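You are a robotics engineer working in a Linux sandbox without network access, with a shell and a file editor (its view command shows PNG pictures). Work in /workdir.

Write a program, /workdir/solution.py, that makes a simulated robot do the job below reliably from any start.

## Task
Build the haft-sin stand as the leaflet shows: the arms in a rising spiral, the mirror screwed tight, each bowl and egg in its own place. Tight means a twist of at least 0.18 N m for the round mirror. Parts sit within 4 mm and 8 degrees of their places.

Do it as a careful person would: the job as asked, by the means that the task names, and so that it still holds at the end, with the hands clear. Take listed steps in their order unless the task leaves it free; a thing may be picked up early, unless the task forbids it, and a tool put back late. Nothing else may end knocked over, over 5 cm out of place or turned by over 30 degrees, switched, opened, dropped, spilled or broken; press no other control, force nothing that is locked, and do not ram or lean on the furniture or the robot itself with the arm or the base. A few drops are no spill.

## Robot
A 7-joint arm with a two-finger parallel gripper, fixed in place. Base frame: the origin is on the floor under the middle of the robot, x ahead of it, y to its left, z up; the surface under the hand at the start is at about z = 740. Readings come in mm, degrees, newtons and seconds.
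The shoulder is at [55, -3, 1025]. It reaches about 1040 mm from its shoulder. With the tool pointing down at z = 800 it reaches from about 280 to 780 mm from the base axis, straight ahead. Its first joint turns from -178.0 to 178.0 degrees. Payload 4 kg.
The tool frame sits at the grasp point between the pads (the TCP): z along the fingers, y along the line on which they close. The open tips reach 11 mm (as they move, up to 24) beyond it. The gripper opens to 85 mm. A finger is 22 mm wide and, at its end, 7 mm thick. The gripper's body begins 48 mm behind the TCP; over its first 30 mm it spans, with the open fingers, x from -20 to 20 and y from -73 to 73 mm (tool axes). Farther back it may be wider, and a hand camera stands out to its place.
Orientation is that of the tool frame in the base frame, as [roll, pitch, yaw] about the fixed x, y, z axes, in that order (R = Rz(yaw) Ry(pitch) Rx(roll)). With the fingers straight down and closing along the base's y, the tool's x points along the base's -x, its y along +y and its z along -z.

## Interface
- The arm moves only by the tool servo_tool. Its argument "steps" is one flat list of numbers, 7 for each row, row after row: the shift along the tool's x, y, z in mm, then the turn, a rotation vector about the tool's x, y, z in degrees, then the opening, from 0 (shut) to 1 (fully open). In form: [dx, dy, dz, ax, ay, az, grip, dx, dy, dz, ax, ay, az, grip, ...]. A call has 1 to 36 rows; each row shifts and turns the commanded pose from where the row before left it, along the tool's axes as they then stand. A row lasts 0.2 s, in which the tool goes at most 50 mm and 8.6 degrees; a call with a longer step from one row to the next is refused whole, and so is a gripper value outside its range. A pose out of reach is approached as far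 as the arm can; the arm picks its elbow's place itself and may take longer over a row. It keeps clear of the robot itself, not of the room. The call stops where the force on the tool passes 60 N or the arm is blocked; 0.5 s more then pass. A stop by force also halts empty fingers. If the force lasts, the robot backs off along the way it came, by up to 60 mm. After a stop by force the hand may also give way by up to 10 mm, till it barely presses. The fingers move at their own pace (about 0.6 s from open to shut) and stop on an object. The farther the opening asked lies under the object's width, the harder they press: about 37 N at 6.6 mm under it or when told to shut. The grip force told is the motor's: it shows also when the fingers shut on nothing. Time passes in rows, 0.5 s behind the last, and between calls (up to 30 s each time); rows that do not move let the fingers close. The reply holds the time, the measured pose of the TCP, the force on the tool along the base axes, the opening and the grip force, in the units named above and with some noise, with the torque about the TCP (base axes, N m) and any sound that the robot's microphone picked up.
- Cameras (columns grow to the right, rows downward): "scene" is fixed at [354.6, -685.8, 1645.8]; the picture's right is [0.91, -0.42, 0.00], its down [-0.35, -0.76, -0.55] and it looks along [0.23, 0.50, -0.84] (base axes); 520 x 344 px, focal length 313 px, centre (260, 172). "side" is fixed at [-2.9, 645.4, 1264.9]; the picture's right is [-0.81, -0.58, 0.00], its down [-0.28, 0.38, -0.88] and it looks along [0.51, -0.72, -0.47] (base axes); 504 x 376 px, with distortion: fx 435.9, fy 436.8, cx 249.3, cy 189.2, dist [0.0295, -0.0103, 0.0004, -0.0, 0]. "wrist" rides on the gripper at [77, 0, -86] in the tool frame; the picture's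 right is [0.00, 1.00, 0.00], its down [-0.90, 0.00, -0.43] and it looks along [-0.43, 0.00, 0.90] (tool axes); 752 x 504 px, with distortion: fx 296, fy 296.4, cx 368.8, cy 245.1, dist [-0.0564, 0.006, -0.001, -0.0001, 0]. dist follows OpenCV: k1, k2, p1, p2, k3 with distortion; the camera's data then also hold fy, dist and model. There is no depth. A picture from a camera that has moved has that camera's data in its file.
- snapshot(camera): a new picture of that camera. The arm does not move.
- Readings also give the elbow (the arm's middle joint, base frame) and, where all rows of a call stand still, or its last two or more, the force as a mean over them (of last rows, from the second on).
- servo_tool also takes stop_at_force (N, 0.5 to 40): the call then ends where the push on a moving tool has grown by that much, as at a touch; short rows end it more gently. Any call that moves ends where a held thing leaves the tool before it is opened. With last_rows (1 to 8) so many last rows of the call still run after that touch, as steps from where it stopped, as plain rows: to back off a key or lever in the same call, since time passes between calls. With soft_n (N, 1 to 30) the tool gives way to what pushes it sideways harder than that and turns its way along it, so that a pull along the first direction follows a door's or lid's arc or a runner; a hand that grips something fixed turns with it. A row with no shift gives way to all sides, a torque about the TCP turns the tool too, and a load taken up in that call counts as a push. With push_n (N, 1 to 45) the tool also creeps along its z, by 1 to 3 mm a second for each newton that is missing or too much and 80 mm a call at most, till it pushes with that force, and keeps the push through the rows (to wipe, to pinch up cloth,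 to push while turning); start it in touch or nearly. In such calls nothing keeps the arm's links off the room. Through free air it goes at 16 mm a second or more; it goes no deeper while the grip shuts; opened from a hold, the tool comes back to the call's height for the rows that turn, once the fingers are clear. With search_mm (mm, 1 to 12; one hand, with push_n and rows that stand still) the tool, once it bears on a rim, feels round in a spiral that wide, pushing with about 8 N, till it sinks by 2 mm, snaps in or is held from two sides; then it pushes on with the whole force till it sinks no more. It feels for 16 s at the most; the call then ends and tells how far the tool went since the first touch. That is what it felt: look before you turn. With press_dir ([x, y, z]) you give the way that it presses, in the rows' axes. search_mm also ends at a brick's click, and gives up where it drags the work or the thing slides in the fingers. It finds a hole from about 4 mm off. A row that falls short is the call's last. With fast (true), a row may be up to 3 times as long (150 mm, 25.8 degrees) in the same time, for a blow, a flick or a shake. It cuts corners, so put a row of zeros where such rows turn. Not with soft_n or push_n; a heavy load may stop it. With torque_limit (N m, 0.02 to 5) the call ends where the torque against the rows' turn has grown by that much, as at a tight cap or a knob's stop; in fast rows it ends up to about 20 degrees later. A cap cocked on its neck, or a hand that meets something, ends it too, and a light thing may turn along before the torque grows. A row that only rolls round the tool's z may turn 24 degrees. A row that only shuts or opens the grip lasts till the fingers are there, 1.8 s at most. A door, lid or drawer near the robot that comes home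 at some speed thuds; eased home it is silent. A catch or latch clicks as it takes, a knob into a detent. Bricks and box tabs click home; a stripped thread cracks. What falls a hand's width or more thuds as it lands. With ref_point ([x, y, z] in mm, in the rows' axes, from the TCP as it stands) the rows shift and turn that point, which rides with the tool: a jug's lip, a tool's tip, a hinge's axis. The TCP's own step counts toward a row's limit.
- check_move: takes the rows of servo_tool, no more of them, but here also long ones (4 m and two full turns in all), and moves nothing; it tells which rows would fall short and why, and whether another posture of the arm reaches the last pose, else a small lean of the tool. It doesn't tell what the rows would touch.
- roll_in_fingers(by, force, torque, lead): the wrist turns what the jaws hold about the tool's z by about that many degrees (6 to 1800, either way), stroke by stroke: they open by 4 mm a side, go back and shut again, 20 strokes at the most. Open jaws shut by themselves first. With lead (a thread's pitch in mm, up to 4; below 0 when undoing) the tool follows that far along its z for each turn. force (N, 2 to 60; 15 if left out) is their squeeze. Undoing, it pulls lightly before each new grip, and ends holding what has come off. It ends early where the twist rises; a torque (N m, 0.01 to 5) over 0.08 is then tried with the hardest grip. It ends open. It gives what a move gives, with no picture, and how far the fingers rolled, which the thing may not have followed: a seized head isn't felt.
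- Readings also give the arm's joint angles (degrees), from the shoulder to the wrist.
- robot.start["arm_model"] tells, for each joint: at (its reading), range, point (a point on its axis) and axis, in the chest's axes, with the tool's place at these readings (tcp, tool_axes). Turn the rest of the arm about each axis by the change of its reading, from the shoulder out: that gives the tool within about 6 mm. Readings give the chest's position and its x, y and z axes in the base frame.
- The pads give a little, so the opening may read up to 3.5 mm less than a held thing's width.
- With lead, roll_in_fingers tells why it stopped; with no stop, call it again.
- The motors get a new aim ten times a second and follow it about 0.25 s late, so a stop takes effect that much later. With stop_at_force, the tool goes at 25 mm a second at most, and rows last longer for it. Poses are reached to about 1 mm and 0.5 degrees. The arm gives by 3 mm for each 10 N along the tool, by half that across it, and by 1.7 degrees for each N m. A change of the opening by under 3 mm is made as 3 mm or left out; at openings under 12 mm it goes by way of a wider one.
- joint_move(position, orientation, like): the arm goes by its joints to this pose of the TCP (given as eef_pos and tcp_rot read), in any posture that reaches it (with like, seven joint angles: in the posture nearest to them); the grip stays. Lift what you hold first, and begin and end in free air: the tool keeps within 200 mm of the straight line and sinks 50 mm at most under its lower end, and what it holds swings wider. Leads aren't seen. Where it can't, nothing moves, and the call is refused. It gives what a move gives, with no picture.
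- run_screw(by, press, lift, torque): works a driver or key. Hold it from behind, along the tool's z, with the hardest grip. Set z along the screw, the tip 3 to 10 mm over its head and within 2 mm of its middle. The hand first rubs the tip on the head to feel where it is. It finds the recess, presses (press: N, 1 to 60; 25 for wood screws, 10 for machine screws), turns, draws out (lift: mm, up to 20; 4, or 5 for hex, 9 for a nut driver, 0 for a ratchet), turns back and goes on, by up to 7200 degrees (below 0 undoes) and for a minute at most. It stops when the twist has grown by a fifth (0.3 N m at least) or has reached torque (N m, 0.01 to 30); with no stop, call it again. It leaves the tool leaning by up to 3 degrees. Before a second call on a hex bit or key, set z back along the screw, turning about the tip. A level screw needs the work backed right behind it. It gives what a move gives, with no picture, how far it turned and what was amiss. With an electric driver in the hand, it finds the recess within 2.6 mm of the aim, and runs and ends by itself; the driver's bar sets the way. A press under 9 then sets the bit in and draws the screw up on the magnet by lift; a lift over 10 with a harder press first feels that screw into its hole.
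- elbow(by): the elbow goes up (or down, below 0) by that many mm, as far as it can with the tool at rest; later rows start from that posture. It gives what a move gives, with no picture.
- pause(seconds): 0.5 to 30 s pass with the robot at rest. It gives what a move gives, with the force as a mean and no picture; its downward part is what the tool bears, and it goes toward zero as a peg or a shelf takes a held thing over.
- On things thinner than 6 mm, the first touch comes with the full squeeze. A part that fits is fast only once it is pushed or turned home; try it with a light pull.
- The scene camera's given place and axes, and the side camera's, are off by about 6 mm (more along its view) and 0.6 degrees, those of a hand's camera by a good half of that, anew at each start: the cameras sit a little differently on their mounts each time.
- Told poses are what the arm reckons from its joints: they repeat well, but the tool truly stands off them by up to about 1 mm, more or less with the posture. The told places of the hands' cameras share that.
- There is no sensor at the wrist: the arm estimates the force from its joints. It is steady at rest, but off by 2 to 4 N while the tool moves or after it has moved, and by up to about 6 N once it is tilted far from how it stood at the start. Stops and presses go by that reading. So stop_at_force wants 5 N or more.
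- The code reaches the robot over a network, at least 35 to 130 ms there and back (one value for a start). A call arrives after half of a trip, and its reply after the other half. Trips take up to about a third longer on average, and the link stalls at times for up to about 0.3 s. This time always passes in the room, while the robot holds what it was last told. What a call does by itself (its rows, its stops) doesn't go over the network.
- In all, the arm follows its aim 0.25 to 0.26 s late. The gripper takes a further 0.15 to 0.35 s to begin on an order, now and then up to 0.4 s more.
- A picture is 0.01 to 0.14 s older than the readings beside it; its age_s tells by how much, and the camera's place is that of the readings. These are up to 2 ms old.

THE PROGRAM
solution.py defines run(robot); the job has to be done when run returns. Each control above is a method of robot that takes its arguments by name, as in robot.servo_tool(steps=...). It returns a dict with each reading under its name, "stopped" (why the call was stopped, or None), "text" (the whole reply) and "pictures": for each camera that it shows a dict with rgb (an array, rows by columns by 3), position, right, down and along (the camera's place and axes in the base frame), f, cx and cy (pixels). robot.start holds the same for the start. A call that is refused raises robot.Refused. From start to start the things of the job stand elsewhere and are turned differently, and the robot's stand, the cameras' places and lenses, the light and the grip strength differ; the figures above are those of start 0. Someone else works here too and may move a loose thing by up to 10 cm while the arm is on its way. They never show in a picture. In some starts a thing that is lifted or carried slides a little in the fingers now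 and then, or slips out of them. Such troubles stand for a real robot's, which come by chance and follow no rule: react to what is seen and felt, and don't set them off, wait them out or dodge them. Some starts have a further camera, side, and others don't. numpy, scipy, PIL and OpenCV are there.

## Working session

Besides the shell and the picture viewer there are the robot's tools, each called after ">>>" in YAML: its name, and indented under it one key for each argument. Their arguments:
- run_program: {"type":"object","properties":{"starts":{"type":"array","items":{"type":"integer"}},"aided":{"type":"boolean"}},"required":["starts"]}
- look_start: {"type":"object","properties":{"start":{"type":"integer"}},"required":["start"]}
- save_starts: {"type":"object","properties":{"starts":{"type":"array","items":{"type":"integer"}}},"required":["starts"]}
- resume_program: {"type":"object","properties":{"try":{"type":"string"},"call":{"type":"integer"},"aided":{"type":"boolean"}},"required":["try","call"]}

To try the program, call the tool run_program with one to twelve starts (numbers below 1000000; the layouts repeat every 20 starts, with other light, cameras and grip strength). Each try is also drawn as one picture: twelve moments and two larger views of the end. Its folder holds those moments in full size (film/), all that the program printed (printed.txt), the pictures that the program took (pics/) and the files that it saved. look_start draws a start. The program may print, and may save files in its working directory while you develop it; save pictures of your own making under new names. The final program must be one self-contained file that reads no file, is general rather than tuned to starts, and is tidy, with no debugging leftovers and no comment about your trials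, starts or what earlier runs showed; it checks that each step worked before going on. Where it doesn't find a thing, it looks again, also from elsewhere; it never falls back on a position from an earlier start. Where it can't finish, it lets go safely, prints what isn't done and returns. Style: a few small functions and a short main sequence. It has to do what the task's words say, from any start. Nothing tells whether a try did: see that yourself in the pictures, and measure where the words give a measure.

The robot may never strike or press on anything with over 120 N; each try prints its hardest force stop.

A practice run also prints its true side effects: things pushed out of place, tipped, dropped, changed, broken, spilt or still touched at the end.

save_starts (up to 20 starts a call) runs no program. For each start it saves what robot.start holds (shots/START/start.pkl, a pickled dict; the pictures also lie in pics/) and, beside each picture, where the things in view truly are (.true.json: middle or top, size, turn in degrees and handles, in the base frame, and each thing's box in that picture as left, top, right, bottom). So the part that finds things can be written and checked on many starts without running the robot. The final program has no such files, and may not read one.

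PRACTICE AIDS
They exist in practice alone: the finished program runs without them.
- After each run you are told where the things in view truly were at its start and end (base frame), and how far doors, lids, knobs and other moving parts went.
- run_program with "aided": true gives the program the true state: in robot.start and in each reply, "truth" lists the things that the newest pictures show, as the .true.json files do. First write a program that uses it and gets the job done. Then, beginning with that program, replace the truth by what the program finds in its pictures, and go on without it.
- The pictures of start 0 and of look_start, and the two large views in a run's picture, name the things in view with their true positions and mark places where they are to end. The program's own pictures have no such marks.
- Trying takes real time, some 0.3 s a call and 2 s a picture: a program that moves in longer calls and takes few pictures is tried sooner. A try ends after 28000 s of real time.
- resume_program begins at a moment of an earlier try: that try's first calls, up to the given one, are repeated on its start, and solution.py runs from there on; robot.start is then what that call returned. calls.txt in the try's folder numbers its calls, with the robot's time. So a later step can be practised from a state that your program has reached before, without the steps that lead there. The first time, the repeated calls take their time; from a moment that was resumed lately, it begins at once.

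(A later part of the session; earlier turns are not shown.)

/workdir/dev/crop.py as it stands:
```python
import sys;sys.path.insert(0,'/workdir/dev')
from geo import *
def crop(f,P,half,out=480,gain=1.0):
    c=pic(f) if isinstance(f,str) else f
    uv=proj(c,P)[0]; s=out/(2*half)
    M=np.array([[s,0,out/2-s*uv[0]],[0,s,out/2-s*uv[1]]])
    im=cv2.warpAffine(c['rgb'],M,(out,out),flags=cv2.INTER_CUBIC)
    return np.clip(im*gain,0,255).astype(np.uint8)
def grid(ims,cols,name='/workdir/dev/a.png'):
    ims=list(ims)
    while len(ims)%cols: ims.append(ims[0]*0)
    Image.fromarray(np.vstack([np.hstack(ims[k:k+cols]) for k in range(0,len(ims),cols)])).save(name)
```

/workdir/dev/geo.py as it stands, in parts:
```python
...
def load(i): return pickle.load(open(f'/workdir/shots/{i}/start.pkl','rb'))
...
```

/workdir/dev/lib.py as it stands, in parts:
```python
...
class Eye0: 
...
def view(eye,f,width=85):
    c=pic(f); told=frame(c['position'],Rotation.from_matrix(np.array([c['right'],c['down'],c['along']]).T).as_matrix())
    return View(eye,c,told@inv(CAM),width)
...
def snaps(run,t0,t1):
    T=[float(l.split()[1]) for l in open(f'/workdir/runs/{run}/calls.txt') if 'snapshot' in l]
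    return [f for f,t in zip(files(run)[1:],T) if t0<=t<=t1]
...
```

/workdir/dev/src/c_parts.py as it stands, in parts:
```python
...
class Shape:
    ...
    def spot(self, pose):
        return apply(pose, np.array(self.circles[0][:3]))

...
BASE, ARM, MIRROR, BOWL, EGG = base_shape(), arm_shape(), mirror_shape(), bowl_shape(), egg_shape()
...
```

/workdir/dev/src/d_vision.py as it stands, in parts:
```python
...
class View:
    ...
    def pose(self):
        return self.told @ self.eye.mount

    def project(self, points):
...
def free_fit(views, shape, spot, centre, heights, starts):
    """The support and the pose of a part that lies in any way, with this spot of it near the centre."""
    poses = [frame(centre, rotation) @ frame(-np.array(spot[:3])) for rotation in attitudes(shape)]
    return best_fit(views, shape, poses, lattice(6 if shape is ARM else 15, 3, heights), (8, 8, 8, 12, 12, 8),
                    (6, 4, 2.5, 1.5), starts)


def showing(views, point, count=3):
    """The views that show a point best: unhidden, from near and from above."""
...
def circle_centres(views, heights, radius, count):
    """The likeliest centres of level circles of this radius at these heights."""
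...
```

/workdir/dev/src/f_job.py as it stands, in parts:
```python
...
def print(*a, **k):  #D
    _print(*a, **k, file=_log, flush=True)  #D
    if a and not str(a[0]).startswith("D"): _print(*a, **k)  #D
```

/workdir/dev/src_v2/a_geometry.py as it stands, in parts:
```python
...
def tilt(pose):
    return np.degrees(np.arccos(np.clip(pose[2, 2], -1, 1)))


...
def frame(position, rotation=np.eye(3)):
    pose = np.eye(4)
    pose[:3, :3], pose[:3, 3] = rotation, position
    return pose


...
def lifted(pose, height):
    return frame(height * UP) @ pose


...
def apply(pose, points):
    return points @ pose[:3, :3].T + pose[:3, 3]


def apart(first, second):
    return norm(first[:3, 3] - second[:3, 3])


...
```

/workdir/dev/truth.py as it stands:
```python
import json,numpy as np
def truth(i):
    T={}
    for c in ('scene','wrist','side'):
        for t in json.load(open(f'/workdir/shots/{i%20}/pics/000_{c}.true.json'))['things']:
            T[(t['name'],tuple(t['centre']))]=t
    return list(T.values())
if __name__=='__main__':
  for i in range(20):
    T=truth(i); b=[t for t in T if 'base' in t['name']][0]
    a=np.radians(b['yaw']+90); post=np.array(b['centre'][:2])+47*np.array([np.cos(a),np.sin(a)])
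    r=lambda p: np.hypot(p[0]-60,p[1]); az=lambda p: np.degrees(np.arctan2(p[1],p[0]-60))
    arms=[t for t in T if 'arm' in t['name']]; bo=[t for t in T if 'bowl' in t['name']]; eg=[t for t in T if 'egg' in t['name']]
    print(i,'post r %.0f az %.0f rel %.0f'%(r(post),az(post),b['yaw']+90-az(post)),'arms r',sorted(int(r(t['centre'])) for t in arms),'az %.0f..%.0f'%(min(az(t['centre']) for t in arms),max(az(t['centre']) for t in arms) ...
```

```bash
cd /workdir; awk '/pick red egg/{f=1} f' runs/037_start37/log.txt | cut -c1-190 | head -120
```

```text
D pick red egg 2.9 [485.  -2. 785. 180.   6. -98.] 2373.3
D   locate 0.84 0.84 [-0.2 -0.9 -0. ]
D   locate 0.85 0.84 [-0.  -0.2 -0. ]
D   locate 0.83 0.79 [ 0.4 -0.2 -0. ]
D   grip 34.5 31.1 [-0.8 -0.5 -0.1  0.4  0.   0.1]
D insert [482.  49. 791. 180.   6. 122.] 4.7
D   carry [855, 855, 855, 845, 816, 816, 816, 861, 861, 861, 861, 861, 861, 861, 877, 892, 923, 930, 930]
D   hold [0.74, 0.75] [ 0.  -0.6 -1.7  0. ] 34.5
D   base 223 0.59 [ 2.1 -0.4  0.1] 0.59 [ 2.1 -0.4  0.1]
D   hover [ 0.6  0.4  0.2  0.2 -0.1 -0.1]
D   lower 8.9 [-0.4  0.6 -8.9  0.  -0.1  0.3] [-0.5, -0.5, 0.3] True
D   search stopped in row 3: it sank and bears again, or is held from two sides; the commanded pose is now the measured one
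D   lower 1.0 [-0.4 -0.1 -1.  -0.5  0.1 -0.6] [-0.7, 1.0, 1.2] True
D   placed 0.25 [-1.6  0.2  0.   0.   0.   0. ]
Trouble: red egg does not sit in its place
D time 2481.3 [382.6 362.2 853.4] 44.5
D inspect 0.76 [-2.7  0.9 -0. ]
D   sits coins 0.73 [0.4 0.5 0. ]
D   sits sumac 0.79 [-0.3  0.7  0. ]
D   sits apple 0.79 [-0.4  0.3  0. ]
D   sits garlic 0.8 [0.7 0.2 0. ]
D   sits senjed 0.78 [0.3 0.  0. ]
D   sits samanu 0.71 [0.9 0.3 0. ]
D   sits sprouts 0.72 [-1.2  0.1  0. ]
D   sits yellow egg 0.83 [-0.6  0.3  0. ]
D   sits blue egg 0.74 [-1.  -1.3  0. ]
D   sits red egg 0.74 [-2.1  6.7  0. ]
D egg 0.76 [497.1  28.9   0. ]; 
D pink egg 8;
D   lead 0.62 [581.7 457.  886.8] 31
D   close red egg 0.48 0.17 [585.7 457.7 856.4] 14 825 False
D   lead 0.48 [470.4 455.  861.8] 17
D   close red egg 0.3 0.12 [470.4 452.9 866.6] 17 835 True
D   lead 0.43 [562.3 397.4 918.1] 8
D   close red egg 0.26 0.05 [566.8 414.  918.8] 4 888 True
D   lead 0.39 [524.4 363.5 899.4] 12
D   close red egg 0.39 0.14 [512.8 377.6 917.1] 6 886 True
D pink egg 8;
D pick pink egg 0.9 [ 438.    4.  785.  180.    0. -104.] 2799.6
D   locate 0.8 0.8 [-0.1 -0.9 -0. ]
D   locate 0.81 0.8 [ 0.1 -0.1 -0. ]
D   locate 0.81 0.79 [-0.  -0.1 -0. ]
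D   grip 34.0 31.7 [ 0.1 -0.1 -0.6 -0.3 -0.1 -0.1]
D insert [508.  33. 791. 180.   0.  78.] 3.8
D   carry [816, 816, 816, 816, 816, 816, 816, 816, 816, 816, 816, 861, 861]
D   hold [0.71, 0.71] [ 0.  -0.9 -1.4 -0. ] 33.5
D   base 111 0.36 [-0.1 -0.5 -0.1] 0.34 [-0.1 -0.5 -0.1]
Trouble: the base is not where it was
D time 2865.0 [484.3 279.6 814. ] 33.5
D   park 1 0 [506.  86. 787. 180.   0. 159.]
D   carry [894, 894, 964, 964, 964, 964, 923, 818, 818, 818, 818, 818, 818, 818, 818, 818]
D   lower -0.6 [ 0.6  0.3  0.6 -0.1 -0.2  0.3] [0.3, -1.2, 2.2] True
D inspect 0.68 [ 0.   0.2 -0.1]
D   sits coins 0.73 [0.3 0.2 0. ]
D   sits sumac 0.79 [-0.1  0.5  0. ]
D   sits apple 0.8 [-0.3  0.1  0. ]
D   sits garlic 0.8 [0.7 0.1 0. ]
D   sits senjed 0.78 [ 0.2 -0.1  0. ]
D   sits samanu 0.71 [0.6 0.1 0. ]
D   sits sprouts 0.73 [-1.4  0.6  0. ]
D   sits yellow egg 0.83 [-0.4  0.2  0. ]
D   sits blue egg 0.74 [-0.8 -1.4  0. ]
D   sits red egg 0.72 [-1.9  6.6  0. ]
D egg 0.8 [ 98.9 504.6   0. ]; 
D pink egg 9;
D   lead 0.54 [554.1 562.7 792.9] 28
D   close red egg 0.05 0.03 [547.5 547.  784.2] 3 754 True
D   lead 0.47 [470.9 454.  865.3] 15
D   close red egg 0.3 0.09 [480.9 447.6 851.1] 29 820 True
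D   lead 0.42 [549.  469.1 840.8] 120
D   close red egg 0.22 0.1 [549.9 457.7 828.8] 4 798 True
D   lead 0.42 [524.6 364.5 903.8] 13
D   close red egg 0.41 0.13 [512.7 378.7 919.5] 5 889 True
D pink egg 9;
D pick pink egg 2.0 [507.  85. 785. 180.  -6. 115.] 3252.8
D   locate 0.75 0.75 [ 0.6 -0.3 -0. ]
D   locate 0.78 0.78 [-0.1 -0.  -0. ]
D   locate 0.78 0.78 [ 0.3 -0.2 -0. ]
D   grip 34.5 31.9 [ 0.   0.3 -0.1  0.2  0.2  0.3]
D insert [508.  33. 791. 180.  -6.  78.] 4.7
D   carry [816, 816, 816, 816, 816, 816, 816, 925, 965, 965, 965, 965, 892, 892]
D   hold [0.68, 0.71] [ 0.  -0.8 -0.5 -0. ] 34.5
D   base 138 0.41 [-0.1 -0.5  0. ] 0.4 [-0.1 -0.6  0.1]
D   hover [-1.   0.3  0.6  0.1 -0.1  0.3]
D   lower -0.6 [-0.6 -0.   0.6  0.1 -0.1  0.3] [-0.6, -0.5, 2.8] True
D   placed 0.77 [-0.7 -0.2  0.   0.   0.  -0. ]
D inspect 0.61 [0.  0.4 0. ]
D   sits coins 0.72 [0.4 0.2 0. ]
D   sits sumac 0.79 [-0.1  0.6  0. ]
D   sits apple 0.79 [-0.4  0.2  0. ]
D   sits garlic 0.81 [0.8 0.2 0. ]
D   sits senjed 0.78 [ 0.2 -0.   0. ]
D   sits samanu 0.69 [0.9 0.4 0. ]
D   sits sprouts 0.74 [-1.1  0.1  0. ]
D   sits yellow egg 0.84 [-0.4  0.2  0. ]
D   sits blue egg 0.77 [-0.6  0.7  0. ]
D   sits red egg 0.71 [-1.8  6.4  0. ]
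D   sits pink egg 0.78 [0.1 0.4 0. ]
D inspect 0.62 [ 0.2 -0.  -0. ]
D   sits coins 0.73 [0.4 0.4 0. ]
D   sits sumac 0.79 [-0.1  0.5  0. ]
D   sits apple 0.81 [-0.3  0.1  0. ]
D   sits garlic 0.81 [0.7 0.1 0. ]
D   sits senjed 0.78 [ 0.2 -0.1  0. ]
D   sits samanu 0.7 [0.7 0.2 0. ]
D   sits sprouts 0.73 [-1.3  0.6  0. ]
D   sits yellow egg 0.84 [-0.5  0.5  0. ]
D   sits blue egg 0.77 [-1.  -1.1  0. ]
D   sits red egg 0.73 [-2.1  6.7  0. ]
D   sits pink egg 0.79 [0.1 0.5 0. ]

D   lead 0.65 [530.6 494.4 917.3] 16
D   close red egg 0.6 0.14 [535.5 505.6 892.8] 28 861 False
D   lead 0.57 [552.9 563.1 792. ] 33
D   close red egg 0.09 0.04 [555.9 542.2 819.8] 16 788 True
D   lead 0.48 [470.5 454.5 865.9] 18
D   close red egg 0.3 0.13 [470.9 453.  866.6] 17 835 True
D   lead 0.41 [524.5 364.5 902.3] 10
D   close red egg 0.39 0.12 [512.4 376.9 918. ] 10 886 True
D inspect 0.61 [-0.1  0.1 -0. ]
```

View /workdir/runs/037_start37/film.png

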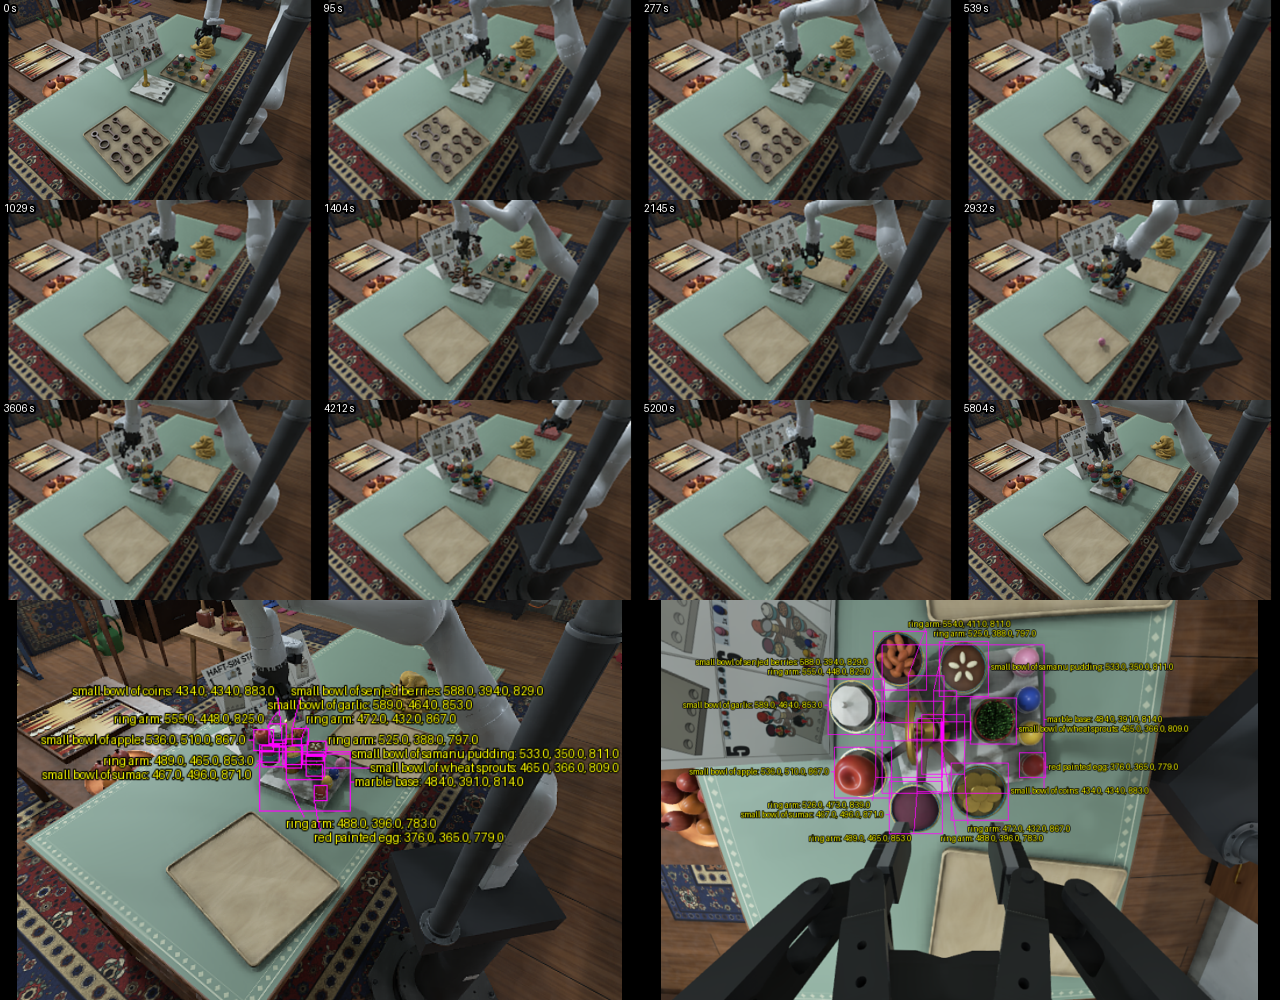

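```bash
cd /workdir; awk '/pick red egg/{f=1} f' runs/037_start37/log.txt | cut -c1-190 | tail -n +121 | grep -v -E "sits (coins|sumac|apple|garlic|senjed|samanu|sprouts|yellow|pink)"; cd dev; cat > w22.py <<'E'
from lib import *
import pickle
run='037_start37'; st=pickle.load(open(f'/workdir/runs/{run}/state_2481.pkl','rb')); e=Eye0(); e.mount=st['mount']; B=st['parts'][0][0]
g=B@frame([137,-69,12]); ims=[]
F=snaps(run,2400,2482)[-2:]+snaps(run,2482,2700)[9:13]+snaps(run,5700,5810)[-4:]
for f in F:
    v=view(e,f,44); c=v.project(apply(g,np.array([[0,0,25.]])))[0]; half=55*296/apart(v.pose,lifted(g,25)); s=300/(2*half)
    ims.append(cv2.warpAffine(v.lens['rgb'],np.array([[s,0,150-s*c.real],[0,s,150-s*c.imag]]),(300,300),flags=cv2.INTER_CUBIC))
grid(ims,4)
E
OMP_NUM_THREADS=1 python w22.py
```

```text
D   sits blue egg 0.75 [-0.9 -1.   0. ]
D   sits red egg 0.69 [-1.8  6.5  0. ]
D inspect 0.62 [ 0.  -0.1  0. ]
D   sits blue egg 0.77 [-1. -1.  0.]
D   sits red egg 0.7 [-1.8  6.4  0. ]

D   lead 0.48 [470.8 454.2 865. ] 19
D   close red egg 0.29 0.1 [484.5 452.  856.6] 22 825 True
D   lead 0.43 [563.3 397.9 917.9] 8
D   close red egg 0.3 0.01 [566.8 414.8 928.9] 30 897 True
D   lead 0.35 [762.4 397.7 776.5] 38
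D   close red egg 0.26 0.16 [776.  385.5 768.2] 7 737 True
D   lead 0.33 [533.5 356.7 867.6] 20
D   close red egg 0.28 0.27 [539.7 345.7 851.4] 38 821 False
D inspect 0.61 [-0.2  0.1 -0. ]
D   sits blue egg 0.77 [-0.3  1.1  0. ]
D   sits red egg 0.72 [-1.7  6.6  0. ]
D inspect 0.61 [ 0.2 -0.1  0. ]
D   sits blue egg 0.75 [-1.  -1.1  0. ]
D   sits red egg 0.72 [-1.8  6.5  0. ]

D   lead 0.56 [553.1 562.9 791.7] 37
D   close red egg 0.08 0.03 [555.9 543.7 824.7] 13 793 True
D   lead 0.47 [470.1 455.  863. ] 19
D   close red egg 0.3 0.13 [480.2 447.1 854. ] 28 822 True
D   lead 0.43 [524.5 364.7 903.4] 12
D   close red egg 0.38 0.11 [512.6 377.9 918.8] 7 888 True
D   lead 0.33 [547.1 466.7 858.5] 11
D   close red egg 0.24 0.11 [535.6 461.3 837. ] 5 806 True
D inspect 0.61 [ 0.1 -0.  -0. ]
D   sits blue egg 0.77 [-1.1 -1.   0. ]
D   sits red egg 0.72 [-2.   6.7  0. ]
D inspect 0.6 [-0.   0.1 -0. ]
D   sits blue egg 0.78 [-1.1 -0.8  0. ]
D   sits red egg 0.72 [-1.9  6.7  0. ]

D   lead 0.66 [531.  495.2 914.7] 13
D   close red egg 0.62 0.1 [535.8 506.2 892.8] 27 861 False
D   lead 0.56 [551.4 560.1 796.8] 35
D   close red egg 0.05 0.05 [556.7 542.  805. ] 3 775 True
D   lead 0.5 [470.5 454.2 864.3] 14
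D   close red egg 0.3 0.1 [484.8 452.3 856.3] 20 824 True
D   lead 0.39 [524.9 364.2 902.5] 10
D   close red egg 0.39 0.13 [512.9 377.2 917.9] 7 887 True
D inspect 0.62 [-0.  0.  0.]
D   sits blue egg 0.77 [-1. -1.  0.]
D   sits red egg 0.71 [-2.1  6.7  0. ]
D inspect 0.61 [ 0.  -0.2  0. ]
D   sits blue egg 0.76 [-1.  -1.1  0. ]
D   sits red egg 0.72 [-1.9  6.7  0. ]

D   lead 0.67 [530.7 495.6 914.1] 14
D   close red egg 0.67 0.12 [540.1 511.2 887.5] 23 856 False
D   lead 0.63 [581.3 456.6 888.4] 31
D   close red egg 0.45 0.18 [591.5 463.7 866.9] 32 836 False
D   lead 0.49 [471.  453.7 866.7] 12
D   close red egg 0.3 0.09 [484.6 451.4 858.3] 20 826 True
D   lead 0.43 [564.4 396.7 915. ] 36
D   close red egg 0.29 0.05 [567.4 414.1 926.2] 34 895 True
D inspect 0.6 [-0.   0.1 -0. ]
D   sits blue egg 0.78 [-1.  -0.3  0. ]
D   sits red egg 0.7 [-1.9  6.5  0. ]
D inspect 0.6 [ 0.1  0.  -0. ]
D   sits blue egg 0.75 [-0.9 -1.1  0. ]
D   sits red egg 0.71 [-1.9  6.4  0. ]

D   lead 0.77 [384.4 362.3 782.2] 27
D   close red egg 0.81 0.69 [385.5 362.2 782.2] 22 750 True
D pick red egg 14.4 [485.  49. 799. 178. -18. -67.] 5487.1
D   locate 0.8 0.8 [ 0.3 -1.4 -0. ]
D   locate 0.81 0.79 [-0. -0. -0.]
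D   locate 0.77 0.7 [-0.1  0.2 -0. ]
D   grip 34.8 31.5 [ 0.8  0.1 -0.1  0.   0.  -0.1]
D   park 13 0 [499.  87. 789. 180. -40. -52.]
D   carry [930, 930, 840, 836, 825, 820, 820, 820, 820, 820, 820]
D   lower -2.5 [-1.2  0.4  2.2 -0.1  0.5  0.4] [-3.0, 0.6, 3.3] True
D inspect 0.75 [-0.  -0.   0.1]
D   sits blue egg 0.76 [-1.1 -1.1  0. ]
D egg 0.82 [ 96.8 505.7   0. ]; 
D red egg 7;
D pick red egg 2.7 [507.  86. 785. 180.  -6. 114.] 5656.4
D   locate 0.81 0.81 [-0.6  0.9 -0. ]
D   locate 0.85 0.86 [-0.1 -0.2 -0. ]
D   locate 0.85 0.83 [ 0.3 -0.1 -0. ]
D   grip 34.5 31.7 [ 0.1 -0.7  0.2  0.1  0.3 -0. ]
D insert [483.  49. 791. 180.  -6. -58.] 6.7
D   carry [816, 816, 816, 816, 816, 816, 816, 824, 824, 824, 850, 853, 853, 930, 930]
D   hold [0.78, 0.79] [ 0.   0.1 -0.8 -0. ] 34.5
D   base 224 0.71 [ 0.6 -0.3  0.1] 0.71 [ 0.6 -0.3  0.1]
D   hover [-0.   0.6 -0.  -0.   0.3  0.2]
D   lower -0.6 [-0.2  0.4  0.6  0.  -0.1 -0.2] [-2.1, -1.9, 1.0] True
D   placed 0.79 [ 0.2 -0.1  0.   0.   0.   0. ]
D inspect 0.71 [-0.6  0.3 -0.1]
D   sits blue egg 0.76 [-0.9 -1.4  0. ]
D   sits red egg 0.76 [ 0.2 -0.6  0. ]
The stand is built.
```

View /workdir/dev/a.png

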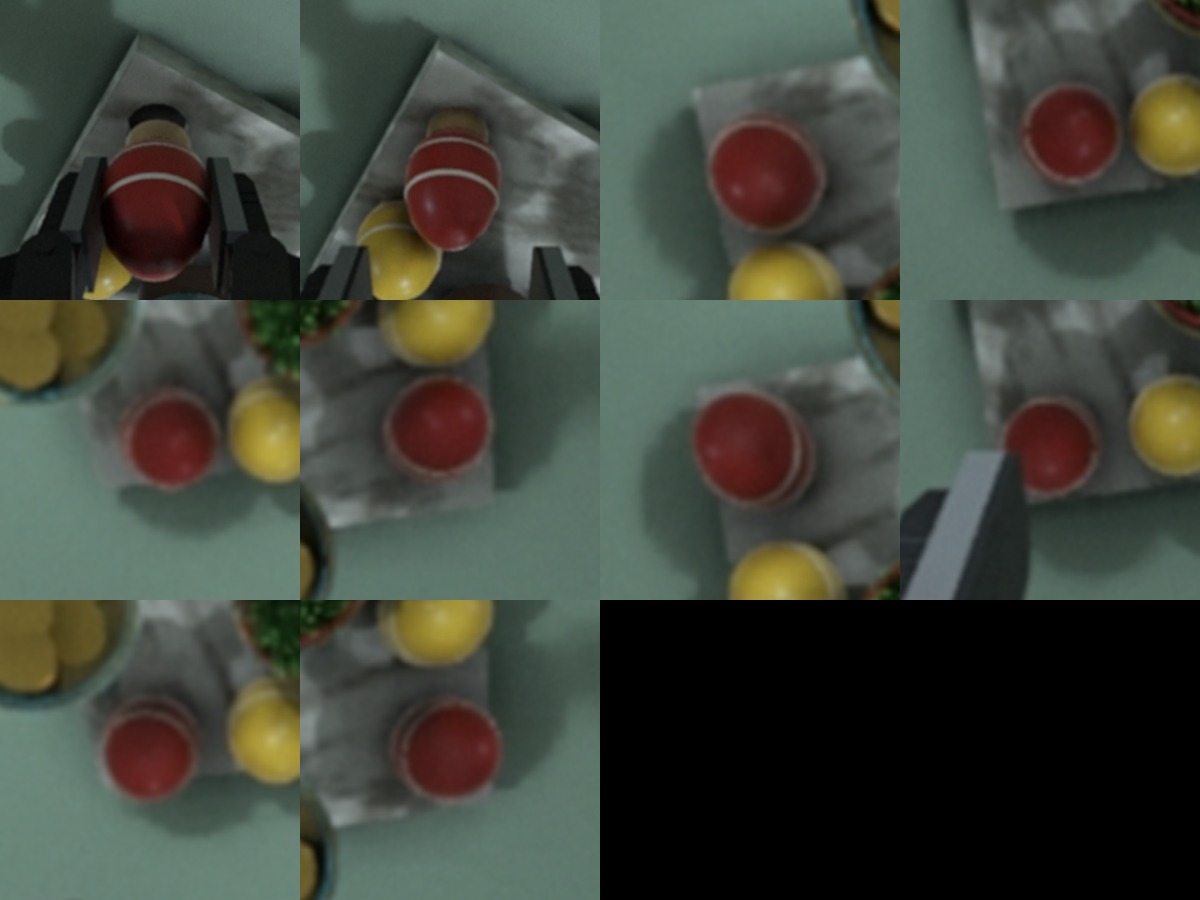

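```bash
cd /workdir; for r in 037_start37 037_start38 037_start39 037_start36; do echo $r; grep -E "pick |D   base|lower|placed|search|inspect|Trouble" runs/$r/log.txt | sed -e 's/D *//' | awk '/^pick/{printf "\n%s %s: ",$2,$3} /^base/{printf "%s | ",$0} /^lower/{printf "lower %s | ",$2} /^search/{printf "SEARCH | "} /^placed/{printf "%s",$0} /^inspect|^Trou/{printf "\n   %s",$0}' | tr -s ' ' | sed -e 's/ 0\. 0\. 0\. -\?0\. \]/]/' | cut -c1-150 | head -26; echo; done
```

```text
037_start37

an arm: base 408 0.88 [-0.1 -0.3 0. ] 0.88 [-0.1 -0.3 0. ] | lower -0.8 | placed 0.34 [ 0.6 0.1 0. 0. 0. -1.1]
an arm: base 544 0.88 [ 0.1 0.3 -0. ] 0.88 [ 0.1 0.3 -0. ] | lower -1.2 | placed 0.59 [-0.2 -0.5 0. 0. 0. -0.1]
an arm: base 380 0.84 [-0.1 0.2 0. ] 0.84 [-0.1 0.2 0. ] | lower -0.2 | placed 0.63 [-0.4 -0.3 0. 0. 0. 0.2]
an arm: base 245 0.87 [ 0.2 -0.3 -0.1] 0.87 [ 0.2 -0.3 -0.1] | lower -1.7 | placed 0.52 [-2. 0.8]
an arm: base 236 0.84 [-0. -0.1 0. ] 0.84 [-0.1 -0.2 0.1] | lower -2.1 | placed 0.58 [-1.7 0.2 0. 0. 0. -0.3]
an arm: base 362 0.84 [-0.1 -0. 0. ] 0.84 [-0.1 -0.1 0. ] | lower -0.7 | placed 0.64 [ 0.4 -0.8 0. 0. 0. 0.3]
an arm: base 435 0.85 [ 0. -0.1 0. ] 0.85 [ 0. -0.1 0. ] | lower -1.1 | placed 0.53 [ 1.1 -0.7 0. 0. 0. 0.4]
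the mirror: base 153 0.8 [-0.8 0.5 -0. ] 0.8 [-0.9 0.5 -0. ] | lower 5.2 | SEARCH | lower -2.3 | 
 inspect 0.84 [-0.3 -0.2 -0.8]
sprouts 3.8: base 207 0.8 [-0.3 -0.6 0.2] 0.8 [-0.3 -0.6 0.2] | lower 0.5 | placed 0.67 [ 0.1 -0.]
samanu 5.8: base 381 0.81 [-0. 0.9 -0.4] 0.81 [-0. 0.9 -0.4] | lower 6.0 | SEARCH | lower 0.9 | placed 0.73 [0.2 0.5]
senjed 0.6: base 88 0.7 [ 0.1 -0. 0.1] 0.74 [-2.4 -0.1 0.1] | lower 3.5 | placed 0.67 [0. 0.2]
garlic 0.5: base 151 0.73 [0.1 0. 0. ] 0.73 [0.1 0. 0.1] | lower 4.9 | SEARCH | lower 0.0 | placed 0.76 [ 0.6 -1.1]
apple 1.3: base 126 0.76 [ 0. -0.8 0.1] 0.76 [ 0. -0.8 0.1] | lower -0.4 | placed 0.75 [-0.5 -0.4]
sumac 5.7: lower -1.7 | placed 0.7 [ 0.1 -0.7]
coins 1.5: base 446 0.83 [ 0.6 -0. -0.1] 0.83 [ 0.6 -0. -0.1] | lower -1.2 | placed 0.83 [-0.2 -0.1]
yellow egg: base 375 0.68 [-0.5 -0.1 0. ] 0.68 [-0.5 -0.1 0. ] | lower 1.3 | placed 0.85 [-0.9 -0.]
blue egg: base 304 0.67 [ 0.5 0. -0.1] 0.67 [ 0.5 0. -0.1] | lower 0.1 | placed 0.82 [-1.1 0.1]
red egg: base 223 0.59 [ 2.1 -0.4 0.1] 0.59 [ 2.1 -0.4 0.1] | lower 8.9 | SEARCH | lower 1.0 | placed 0.25 [-1.6 0.2]
 Trouble: red egg does not sit in its place
 inspect 0.76 [-2.7 0.9 -0. ]
pink egg: base 111 0.36 [-0.1 -0.5 -0.1] 0.34 [-0.1 -0.5 -0.1] | 
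 Trouble: the base is not where it waslower -0.6 | 
 inspect 0.68 [ 0. 0.2 -0.1]
pink egg: base 138 0.41 [-0.1 -0.5 0. ] 0.4 [-0.1 -0.6 0.1] | lower -0.6 | placed 0.77 [-0.7 -0.2]

037_start38

an arm: base 392 0.91 [-0.3 -0.2 0. ] 0.91 [-0.3 -0.2 0. ] | lower -3.0 | placed 0.44 [ 0.4 0. 0. 0. 0. -0.1]
an arm: base 510 0.91 [ 0.1 0.4 -0. ] 0.91 [ 0.1 0.4 -0. ] | lower -2.7 | placed 0.65 [-0.4 0.1 0. 0. 0. -0.1]
an arm: base 448 0.91 [ 0.3 -0.1 -0. ] 0.91 [ 0.3 -0.1 -0. ] | lower -2.2 | placed 0.48 [ 0.3 0.6 0. 0. 0. -0.7]
an arm: base 228 0.9 [-0.2 -0.2 0. ] 0.9 [-0.2 -0.2 0. ] | lower -3.6 | placed 0.61 [-1.8 0.1 0. 0. 0. -0.1]
an arm: base 143 0.82 [-0.2 -0.2 -0. ] 0.82 [-0.3 -0.2 0. ] | lower -1.2 | placed 0.63 [ 0.3 -0.5 0. 0. 0. 0.1]
an arm: base 351 0.85 [ 0.2 -0.3 0.1] 0.85 [ 0.2 -0.4 0.1] | lower -1.4 | placed 0.7 [-0.2 -0.6 0. 0. 0. 0.1]
an arm: base 440 0.9 [-0.1 0.2 -0. ] 0.9 [-0.1 0.2 -0. ] | lower -5.0 | placed 0.62 [ 0.9 -0.4 0. 0. 0. 0.1]
the mirror: base 286 0.87 [ 0.2 0.2 -0. ] 0.87 [ 0.2 0.2 -0. ] | lower -1.6 | 
 inspect 0.87 [ 0.1 0.6 -0.1]
sprouts 4.1: 
 Trouble: sprouts is not where it was
 inspect 0.88 [-0.1 -0.1 0. ]
samanu 1.1: base 580 0.88 [-0.4 0.2 -0.1] 0.88 [-0.4 0.2 -0.1] | lower 0.2 | placed 0.87 [ 0.4 -0.2]
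senjed 1.1: base 108 0.86 [ 0.2 -0.1 -0. ] 0.86 [ 0.2 -0.1 -0.1] | lower 0.1 | placed 0.8 [-0.3 -0.3]
garlic 2.2: base 278 0.85 [-0.1 0.2 0. ] 0.86 [-0.1 0.2 0. ] | lower -0.9 | placed 0.79 [ 0.1 -0.2]
apple 1.3: base 256 0.86 [ 0.5 -0.2 0.2] 0.86 [ 0.5 -0.3 0.2] | lower 0.2 | placed 0.77 [ 0.1 0.4]
sumac 5.7: 
 Trouble: a move was stopped (stopped in row 3: the held thing left the tool; the commanded pose is now the measured one)
 inspect 0.88 [ 0.1 -0. -0. ]
sprouts 3.1: base 268 0.88 [-0.2 -0.2 -0.1] 0.88 [-0.2 -0.2 -0.1] | lower 1.5 | placed 0.77 [-0.1 0.]
sumac 6.7: base 329 0.83 [ 0.2 -0.1 0.2] 0.83 [ 0.2 -0.1 0.2] | lower -1.1 | placed 0.85 [-0.4 0.2]
coins 1.2: base 430 0.89 [-0.3 -0. -0. ] 0.89 [-0.3 -0. -0.1] | lower -1.3 | placed 0.85 [ 1. -0.3]
yellow egg: base 375 0.78 [-0.2 0.4 -0.1] 0.78 [-0.2 0.4 -0.1] | lower 0.9 | placed 0.85 [-0.5 -0.1]
blue egg: base 279 0.77 [-0.3 -0.1 -0. ] 0.77 [-0.3 -0.1 -0. ] | lower 0.8 | placed 0.85 [-0.7 0.4]
red egg: base 208 0.72 [ 1.5 -0.3 0.1] 0.78 [ 2.9 -0.3 0.1] | lower 0.8 | placed 0.83 [-0.9 0.]

037_start39

an arm: base 410 0.89 [ 0.2 -0.1 -0. ] 0.89 [ 0.2 -0.2 0. ] | lower -1.3 | placed 0.35 [ 0.8 0.1 0. 0. 0. -1.3]
an arm: base 537 0.88 [-0.2 0.1 -0. ] 0.88 [-0.2 0.1 -0. ] | lower -1.0 | placed 0.57 [ 0.6 -0.4 0. 0. 0. 0.2]
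an arm: base 381 0.84 [-0. 0.1 0. ] 0.84 [-0. 0.1 0. ] | lower -1.0 | placed 0.64 [ 0. -0.8 0. 0. 0. 0.4]
an arm: base 241 0.88 [ 0.4 -0.1 -0.1] 0.88 [ 0.4 -0.1 -0.1] | lower -1.0 | placed 0.51 [-1. 0.2 0. 0. 0. -0.1]
an arm: base 230 0.85 [-0.2 0.1 0.1] 0.85 [-0.2 0.1 0.1] | lower -1.3 | placed 0.57 [-1.7 0.2 0. 0. 0. -0.1]
an arm: base 363 0.84 [-0.1 0.1 -0. ] 0.84 [-0.1 0.1 -0. ] | lower -1.4 | placed 0.65 [ 0.6 -0.4]
an arm: base 453 0.87 [ 0.1 -0.1 0. ] 0.87 [ 0.1 -0.2 0. ] | lower -1.3 | placed 0.54 [ 1.6 -0.9 0. 0. 0. 0.7]
the mirror: base 139 0.8 [-0.7 0.1 -0. ] 0.8 [-0.8 0.1 -0. ] | lower 1.2 | 
 inspect 0.85 [ 0.4 -0.1 -0. ]
sprouts 1.8: base 538 0.83 [ 0.3 -0.3 0. ] 0.83 [ 0.3 -0.3 0. ] | lower 0.3 | placed 0.82 [ 0.4 0.]
samanu 5.4: base 311 0.79 [-0.2 0.3 0. ] 0.79 [-0.2 0.3 0. ] | lower 0.5 | placed 0.79 [-0.3 -0.5]
senjed 0.5: base 77 0.73 [0. 0.1 0. ] 0.73 [-1.6 -0.8 -1.2] | lower 1.1 | placed 0.71 [-0.5 -0.]
garlic 0.1: base 133 0.75 [-0. -0.3 0.1] 0.75 [-0.1 -0.4 0.1] | lower 0.0 | placed 0.77 [0.1 0.6]
apple 1.2: base 119 0.76 [-0.1 -0.1 -0. ] 0.76 [-0.2 -0.1 -0.1] | lower -0.5 | placed 0.75 [-0.2 0.]
sumac 5.7: lower 0.3 | placed 0.69 [ 0. -0.3]
coins 1.4: base 442 0.83 [ 0.2 -0. -0.1] 0.83 [ 0.2 -0. -0.1] | lower -0.9 | placed 0.85 [0.7 0.4]
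yellow egg: base 392 0.68 [-0.3 0.1 0. ] 0.68 [-0.3 0.1 0. ] | lower -0.5 | placed 0.83 [ 0.5 0.4]
blue egg: base 236 0.72 [-0.1 0.3 0. ] 0.72 [-0.1 0.3 0.1] | lower -0.4 | placed 0.74 [0.6 1.1]
red egg: base 239 0.54 [ 0.4 -0.3 -0.1] 0.55 [ 3.2 -0.3 -0.1] | lower 0.6 | placed 0.78 [-0.1 -0.2]
pink egg: base 66 0.59 [-0.2 -0. 0. ] 0.6 [-0.2 -0. 0. ] | lower 0.1 | placed 0.76 [-0.1 0.4]
 inspect 0.71 [-0. 0.3 -0. ]

037_start36

an arm: base 269 0.88 [ 0. 0.1 -0. ] 0.88 [ 0.1 0.1 -0. ] | lower -1.5 | placed 0.4 [-1. -0.2 0. 0. 0. 0.4]
an arm: base 542 0.88 [0.1 0.1 0. ] 0.88 [0.1 0.1 0. ] | lower -0.5 | placed 0.56 [ 0.2 -0.3 0. 0. 0. 0.2]
an arm: base 377 0.84 [-0.3 0.3 -0. ] 0.84 [-0.3 0.4 -0. ] | lower -0.2 | placed 0.62 [-0.1 -0.4 0. 0. 0. 0.2]
an arm: base 188 0.88 [ 0.4 -0.5 -0.1] 0.88 [ 0.4 -0.5 -0.1] | lower -0.7 | placed 0.42 [-1.8 0.1]
an arm: base 188 0.81 [0.1 0.2 0.1] 0.81 [0.2 0.2 0.1] | lower -1.4 | placed 0.59 [-2.2 -0.1 0. 0. 0. -0.1]
an arm: base 404 0.85 [-0.3 0. -0. ] 0.85 [-0.3 0.1 -0. ] | lower -0.8 | placed 0.53 [-1.2 0.3 0. 0. 0. -0.2]
an arm: base 466 0.84 [-0.1 -0.4 -0. ] 0.84 [-0.1 -0.4 -0. ] | lower -0.6 | placed 0.53 [ 0.9 -0.4 0. 0. 0. 0.4]
the mirror: base 147 0.78 [-0.8 0.5 0. ] 0.78 [-0.8 0.5 0. ] | lower 1.4 | 
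 inspect 0.81 [ 0.3 -0.2 0.1]
sprouts 1.8: base 518 0.81 [ 0.4 -0.1 0. ] 0.81 [ 0.4 -0.1 0. ] | lower -2.6 | placed 0.79 [ 1.1 0.2]
samanu 5.1: base 320 0.78 [-0.2 0.2 0. ] 0.78 [-0.3 0.2 0. ] | lower -0.1 | placed 0.77 [ 0.1 0.2]
senjed 3.3: base 103 0.71 [ 0.2 -0. -0.2] 0.71 [ 0.2 -0. -0.2] | lower -0.1 | placed 0.81 [ 0.1 -0.7]
garlic 3.8: base 90 0.68 [0.2 0. 0.1] 0.67 [ 0.2 -0. 0.2] | lower 0.0 | placed 0.75 [-0.1 -0.1]
apple 5.0: base 75 0.78 [ 0. -0. -0.3] 0.8 [-0. -0.3 -0.2] | lower -0.2 | placed 0.74 [ 0.3 -0.3]
sumac 5.7: lower -0.9 | placed 0.7 [-0.2 -0.3]
coins 1.4: 
 Trouble: coins is not where it was
 inspect 0.79 [-0.4 -0.2 0.4]
coins 3.2: base 476 0.83 [-0.1 -0.3 -0.1] 0.83 [-0.1 -0.3 -0.1] | lower -0.2 | placed 0.84 [0.1 0.5]
yellow egg: base 382 0.62 [-0. 0.2 0. ] 0.62 [-0. 0.2 0. ] | lower -0.3 | placed 0.83 [-0. 0.6]
blue egg: base 233 0.72 [-0.2 0.1 -0. ] 0.72 [-0.2 0.1 -0. ] | lower -1.2 | placed 0.73 [ 0.3 0.3]
red egg: base 236 0.48 [ 0.3 -0.4 -0. ] 0.5 [ 3. -0.4 -0.1] | lower 1.9 | placed 0.76 [0.4 0.1]
pink egg: base 67 0.66 [-0.3 0.3 0. ] 0.67 [-0.3 0.2 0.1] | lower 1.3 | placed 0.74 [-0.1 0.1]
 inspect 0.71 [0. 0.3 0. ]
```

```bash
cd /workdir; awk '/pick sprouts/{f=1} f' runs/037_start38/log.txt | cut -c1-190 | grep -v -E "locate|D   arm|sits|hover|grip" | awk 'NR<8 || /pick sumac/{c=22} c&&c--' | head -60; grep -A12 "pick coins" runs/037_start36/log.txt | head -30 | cut -c1-160; grep -E "hold" runs/037_start37/log.txt | tail -14
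```

```text
D pick sprouts 4.1 [ 491.  -29.  781.  180.    6. -121.] 1350.5
Trouble: sprouts is not where it was
D time 1377.0 [ 487.2 -239.9  829.4] 66.1
D inspect 0.88 [-0.1 -0.1  0. ]
D egg 0.85 [ 322.  -321.5    0. ]; D egg 0.77 [ 336.1 -132.7    0. ]; D egg 0.76 [ 327.1 -257.6    0. ]; D egg 0.74 [ 331.6 -195.6    0. ]; 
D yellow egg 4; blue egg 5; red egg 6; pink egg 5;
D uts 0.84 [ 576.2 -247.1    0. ]; D anu 0.74 [ 569.6 -332.4    0. ]; D jed 0.73 [ 407.5 -146.     0. ]; D lic 0.73 [ 495.7 -154.4    0. ]; D ple 0.7 [ 582.5 -160.3    0. ]; D mac 0.68 [ 482
D samanu 2; senjed 4; garlic 8; apple 6; sumac 2; coins 4;
D   lead 0.43 [ 358.2 -136.5  810. ] 117
D   close sprouts 0.28 0.2 [ 353.9 -139.6  792. ] 145 768 True
D   lead 0.35 [ 342.9 -370.   880.1] 48
D   close sprouts 0.17 -0.05 [ 326.5 -354.1  880.2] 143 856 True
D samanu 2; senjed 4; garlic 8; apple 6; sumac 2; coins 4;
D pick samanu 1.1 [546. -17. 781. 180.   0. 157.] 1576.7
D insert [475.   1. 830. 180.   0. 162.] 0.2
D   carry [836, 868, 940, 940, 975, 981, 981]
D   hold [0.85, 0.86] [ 0.   0.2 -0.4 -0. ] 55.3
D   base 580 0.88 [-0.4  0.2 -0.1] 0.88 [-0.4  0.2 -0.1]
D   lower 0.2 [ 0.2  0.2 -0.2 -0.   0.3  0.1] [0.6, -1.4, -0.7] True
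D   placed 0.87 [ 0.4 -0.2  0.   0.   0.   0. ]
D pick senjed 1.1 [377. -23. 781. 180.   0. 163.] 1654.6
D insert [541.  -2. 844. 180.   0. 154.] 6.9
D   carry [857, 857, 857, 857, 899, 981, 981]
D   hold [0.79, 0.78] [0.  0.1 0.4 0. ] 55.3
D   base 108 0.86 [ 0.2 -0.1 -0. ] 0.86 [ 0.2 -0.1 -0.1]
D   lower 0.1 [-0.9  0.2 -0.1  0.   0.2 -0.1] [0.8, -2.4, 0.5] True
D   placed 0.8 [-0.3 -0.3  0.   0.   0.  -0. ]
D pick garlic 2.2 [ 608.  -33.  781.  180.    0. -117.] 1719.0
D pick sumac 5.7 [570. -26. 781. 180. -18.  -4.] 1885.0
D insert [581.  14. 886. 180. -18. -61.] 9.6
D   carry [812, 812, 847, 847, 847, 902, 933, 943, 1002, 1002, 1002, 1002]
Trouble: a move was stopped (stopped in row 3: the held thing left the tool; the commanded pose is now the measured one)
D time 1928.4 [ 574.8 -243.4  811.7] 0.0
D inspect 0.88 [ 0.1 -0.  -0. ]
D egg 0.9 [ 322.1 -322.3    0. ]; D egg 0.85 [ 327.5 -258.6    0. ]; D egg 0.79 [ 332.1 -196.     0. ]; D egg 0.79 [ 336.9 -132.6    0. ]; 
D yellow egg 6; blue egg 2; red egg 5; pink egg 5;
D uts 0.84 [ 577.7 -242.5    0. ]; D mac 0.75 [ 494.9 -153.3    0. ]; D ins 0.71 [ 417.2 -220.7    0. ]; 
D sprouts 2; sumac 1; coins 4;
D   close sprouts 0.74 0.76 [ 418.7 -222.8  782.5] 7 748 True
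D sprouts 2; sumac 1; coins 4;
D pick sprouts 3.1 [ 422.  -32.  781.  180.   -6. -128.] 2072.4
D insert [458.   9. 816. 180.  -6.  53.] 46.7
D   carry [849, 857, 857, 857, 857, 857, 857, 857, 857, 857, 906, 906, 934, 946, 946]
D   hold [0.82, 0.82] [0.  0.7 1.2 0. ] 55.3
D   base 268 0.88 [-0.2 -0.2 -0.1] 0.88 [-0.2 -0.2 -0.1]
D   lower 1.5 [ 0.9  0.1 -1.4  0.1 -0.1 -0. ] [1.2, -3.3, 0.5] True
D   placed 0.77 [-0.1  0.   0.   0.   0.  -0. ]
D pick sumac 6.7 [ 569.  -25.  781.  180.   18. -145.] 2160.3
D insert [581.  14. 886. 180.  18. 118.] 9.6
D   carry [812, 812, 834, 834, 834, 812, 812, 858, 858, 858, 920, 933, 943, 1002, 1002, 1002, 1002]
D   hold [0.85, 0.85] [ 0.   0.1 -6.1 -0. ] 54.7
D   base 329 0.83 [ 0.2 -0.1  0.2] 0.83 [ 0.2 -0.1  0.2]
D   lower -1.1 [ 0.5  0.2  1.   0.  -0.2  0.1] [1.3, -3.7, -0.7] True
D   placed 0.85 [-0.4  0.2  0.   0.   0.   0. ]
D pick coins 1.2 [461. -19. 781. 180.   0. 159.] 2254.0
D insert [512.  15. 900. 180.   0. 137.] 0.0
D   carry [812, 850, 899, 899, 940, 989, 1002, 1002, 1002, 1002]
D   hold [0.85, 0.86] [ 0.  -0.  -1.4 -0. ] 55.3
D   base 430 0.89 [-0.3 -0.  -0. ] 0.89 [-0.3 -0.  -0.1]
D   lower -1.3 [ 0.2  0.7  1.3 -0.2 -0.1  0.1] [0.7, -2.0, -0.9] True
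D pick coins 1.4 [ 563.   26.  781.  180.    0. -126.] 2025.7
D   locate 0.83 0.83 [ 0.1 -0.2 -0. ]
D   locate 0.38 0.01 [-0. -0. -0.]
Trouble: coins is not where it was
D time 2057.9 [563.7 250.8 829.4] 66.4
D inspect 0.79 [-0.4 -0.2  0.4]
D   sits coins 0.15 [ 0.6 -1.8  0. ]
D   sits sumac 0.77 [-0.2  0.4  0. ]
D   sits apple 0.78 [-0.4  0.6  0. ]
D   sits garlic 0.81 [-0.1  0.3  0. ]
D   sits senjed 0.79 [ 0.2 -0.3  0. ]
D   sits samanu 0.69 [-0.1 -0.7  0. ]
D   sits sprouts 0.73 [-0.9 -0.2  0. ]
--
D pick coins 3.2 [ 497.   22.  781.  180.    6. -122.] 2231.0
D   locate 0.83 0.83 [-0.1 -0.1 -0. ]
D   locate 0.84 0.83 [ 0.4 -0.1 -0. ]
D   locate 0.83 0.8 [-0.  -0.1 -0. ]
D   grip 54.9 37.6 [ 0.   0.3 -0.2  0.   0.   0.3]
D insert [628.  58. 900. 180.   6. 156.] 1.8
D   carry [812, 812, 812, 812, 812, 812, 812, 812, 812, 812, 812, 890, 906, 906, 944, 955, 955]
D   hold [0.86, 0.86] [ 0.   0.4  0.1 -0. ] 54.9
D   base 476 0.83 [-0.1 -0.3 -0.1] 0.83 [-0.1 -0.3 -0.1]
D   hover [-0.6 -0.7  0.2  0.  -0.1  0.1]
D   lower -0.2 [ 0.3 -0.6  0.1 -0.   0.  -0. ] [0.0, -2.5, -0.8] True
D   placed 0.84 [0.1 0.5 0.  0.  0.  0. ]
D pick yellow egg 1.4 [ 411.   21.  785.  180.    0. -121.] 2311.1
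D   hold [0.57, 0.56] [ 0.  -0.2 -1.2  0. ] 28.0
D   hold [0.78, 0.79] [ 0.  -0.7  1.4  0. ] 55.2
D   hold [0.71, 0.79] [-0.  -0.8  1.  -0. ] 55.5
D   hold [0.68, 0.79] [-0.   0.  -1.6  0. ] 56.0
D   hold [0.63, 0.64] [ 0.  -0.6  0.2  0. ] 55.2
D   hold [0.69, 0.69] [ 0.  -0.5 -0.7 -0. ] 56.0
D   hold [0.79, 0.8] [-0.   0.2 -1.   0. ] 55.5
D   hold [0.84, 0.86] [-0.  -0.6 -0.8 -0. ] 56.0
D   hold [0.76, 0.76] [-0.  -0.6  1.1  0. ] 33.5
D   hold [0.78, 0.79] [ 0.   0.1 -0.5 -0. ] 34.5
D   hold [0.74, 0.75] [ 0.  -0.6 -1.7  0. ] 34.5
D   hold [0.71, 0.71] [ 0.  -0.9 -1.4 -0. ] 33.5
D   hold [0.68, 0.71] [ 0.  -0.8 -0.5 -0. ] 34.5
D   hold [0.78, 0.79] [ 0.   0.1 -0.8 -0. ] 34.5
```

```bash
cd /workdir/dev; cat > w23.py <<'E'
from lib import *
import pickle
run='037_start37'; st=pickle.load(open(f'/workdir/runs/{run}/state_2481.pkl','rb')); e=Eye0(); e.mount=st['mount']; B=st['parts'][0][0]
F=snaps(run,2482,2700)[:13]; V=[view(e,f,85) for f in F]
true=np.array([384.4,362.3,782.2])
t=time.time(); C=circle_centres(V,range(754,930,14),17.5,200); print(time.time()-t)
d=norm(C-true,axis=1); print([(i,C[i].round()) for i in np.flatnonzero(d<25)])
print(len(showing(V,true)),[norm(v.pose[:3,3]-true).round() for v in showing(V,true)])
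print(C[:40].round().tolist())
for i in np.flatnonzero(d<25):
    s,p=free_fit(showing(V,C[i]),EGG,EGG.circles[0],C[i],(-7,0,7),1); print(s,EGG.spot(p),tilt(p))
E
OMP_NUM_THREADS=1 python w23.py
```

```text
69.85996389389038
[(np.int64(0), array([385., 362., 782.]))]
3 [np.float64(335.0), np.float64(359.0), np.float64(362.0)]
[[385.0, 362.0, 782.0], [448.0, 307.0, 782.0], [539.0, 509.0, 894.0], [412.0, 335.0, 782.0], [499.0, 29.0, 782.0], [590.0, 463.0, 866.0], [470.0, 496.0, 894.0], [427.0, 437.0, 894.0], [599.0, 400.0, 838.0], [-397.0, 617.0, 866.0], [-409.0, 619.0, 852.0], [478.0, 274.0, 754.0], [-383.0, 617.0, 880.0], [-422.0, 619.0, 838.0], [-434.0, 619.0, 824.0], [470.0, 367.0, 838.0], [724.0, 710.0, 824.0], [734.0, 724.0, 810.0], [466.0, 373.0, 810.0], [-448.0, 617.0, 810.0], [757.0, 394.0, 782.0], [745.0, 739.0, 796.0], [829.0, 401.0, 768.0], [527.0, 359.0, 880.0], [779.0, 785.0, 754.0], [767.0, 770.0, 768.0], [757.0, 755.0, 782.0], [470.0, 454.0, 866.0], [758.0, -427.0, 908.0], [518.0, 35.0, 838.0], [713.0, 695.0, 838.0], [869.0, 290.0, 810.0], [836.0, -41.0, 810.0], [569.0, 397.0, 908.0], [899.0, 385.0, 754.0], [17.0, 398.0, 866.0], [2.0, 424.0, 908.0], [-97.0, 728.0, 768.0], [823.0, 17.0, 908.0], [542.0, 341.0, 824.0]]
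0.7925339725149072 [382.47 361.61 773.49] 17.495467372007145
```

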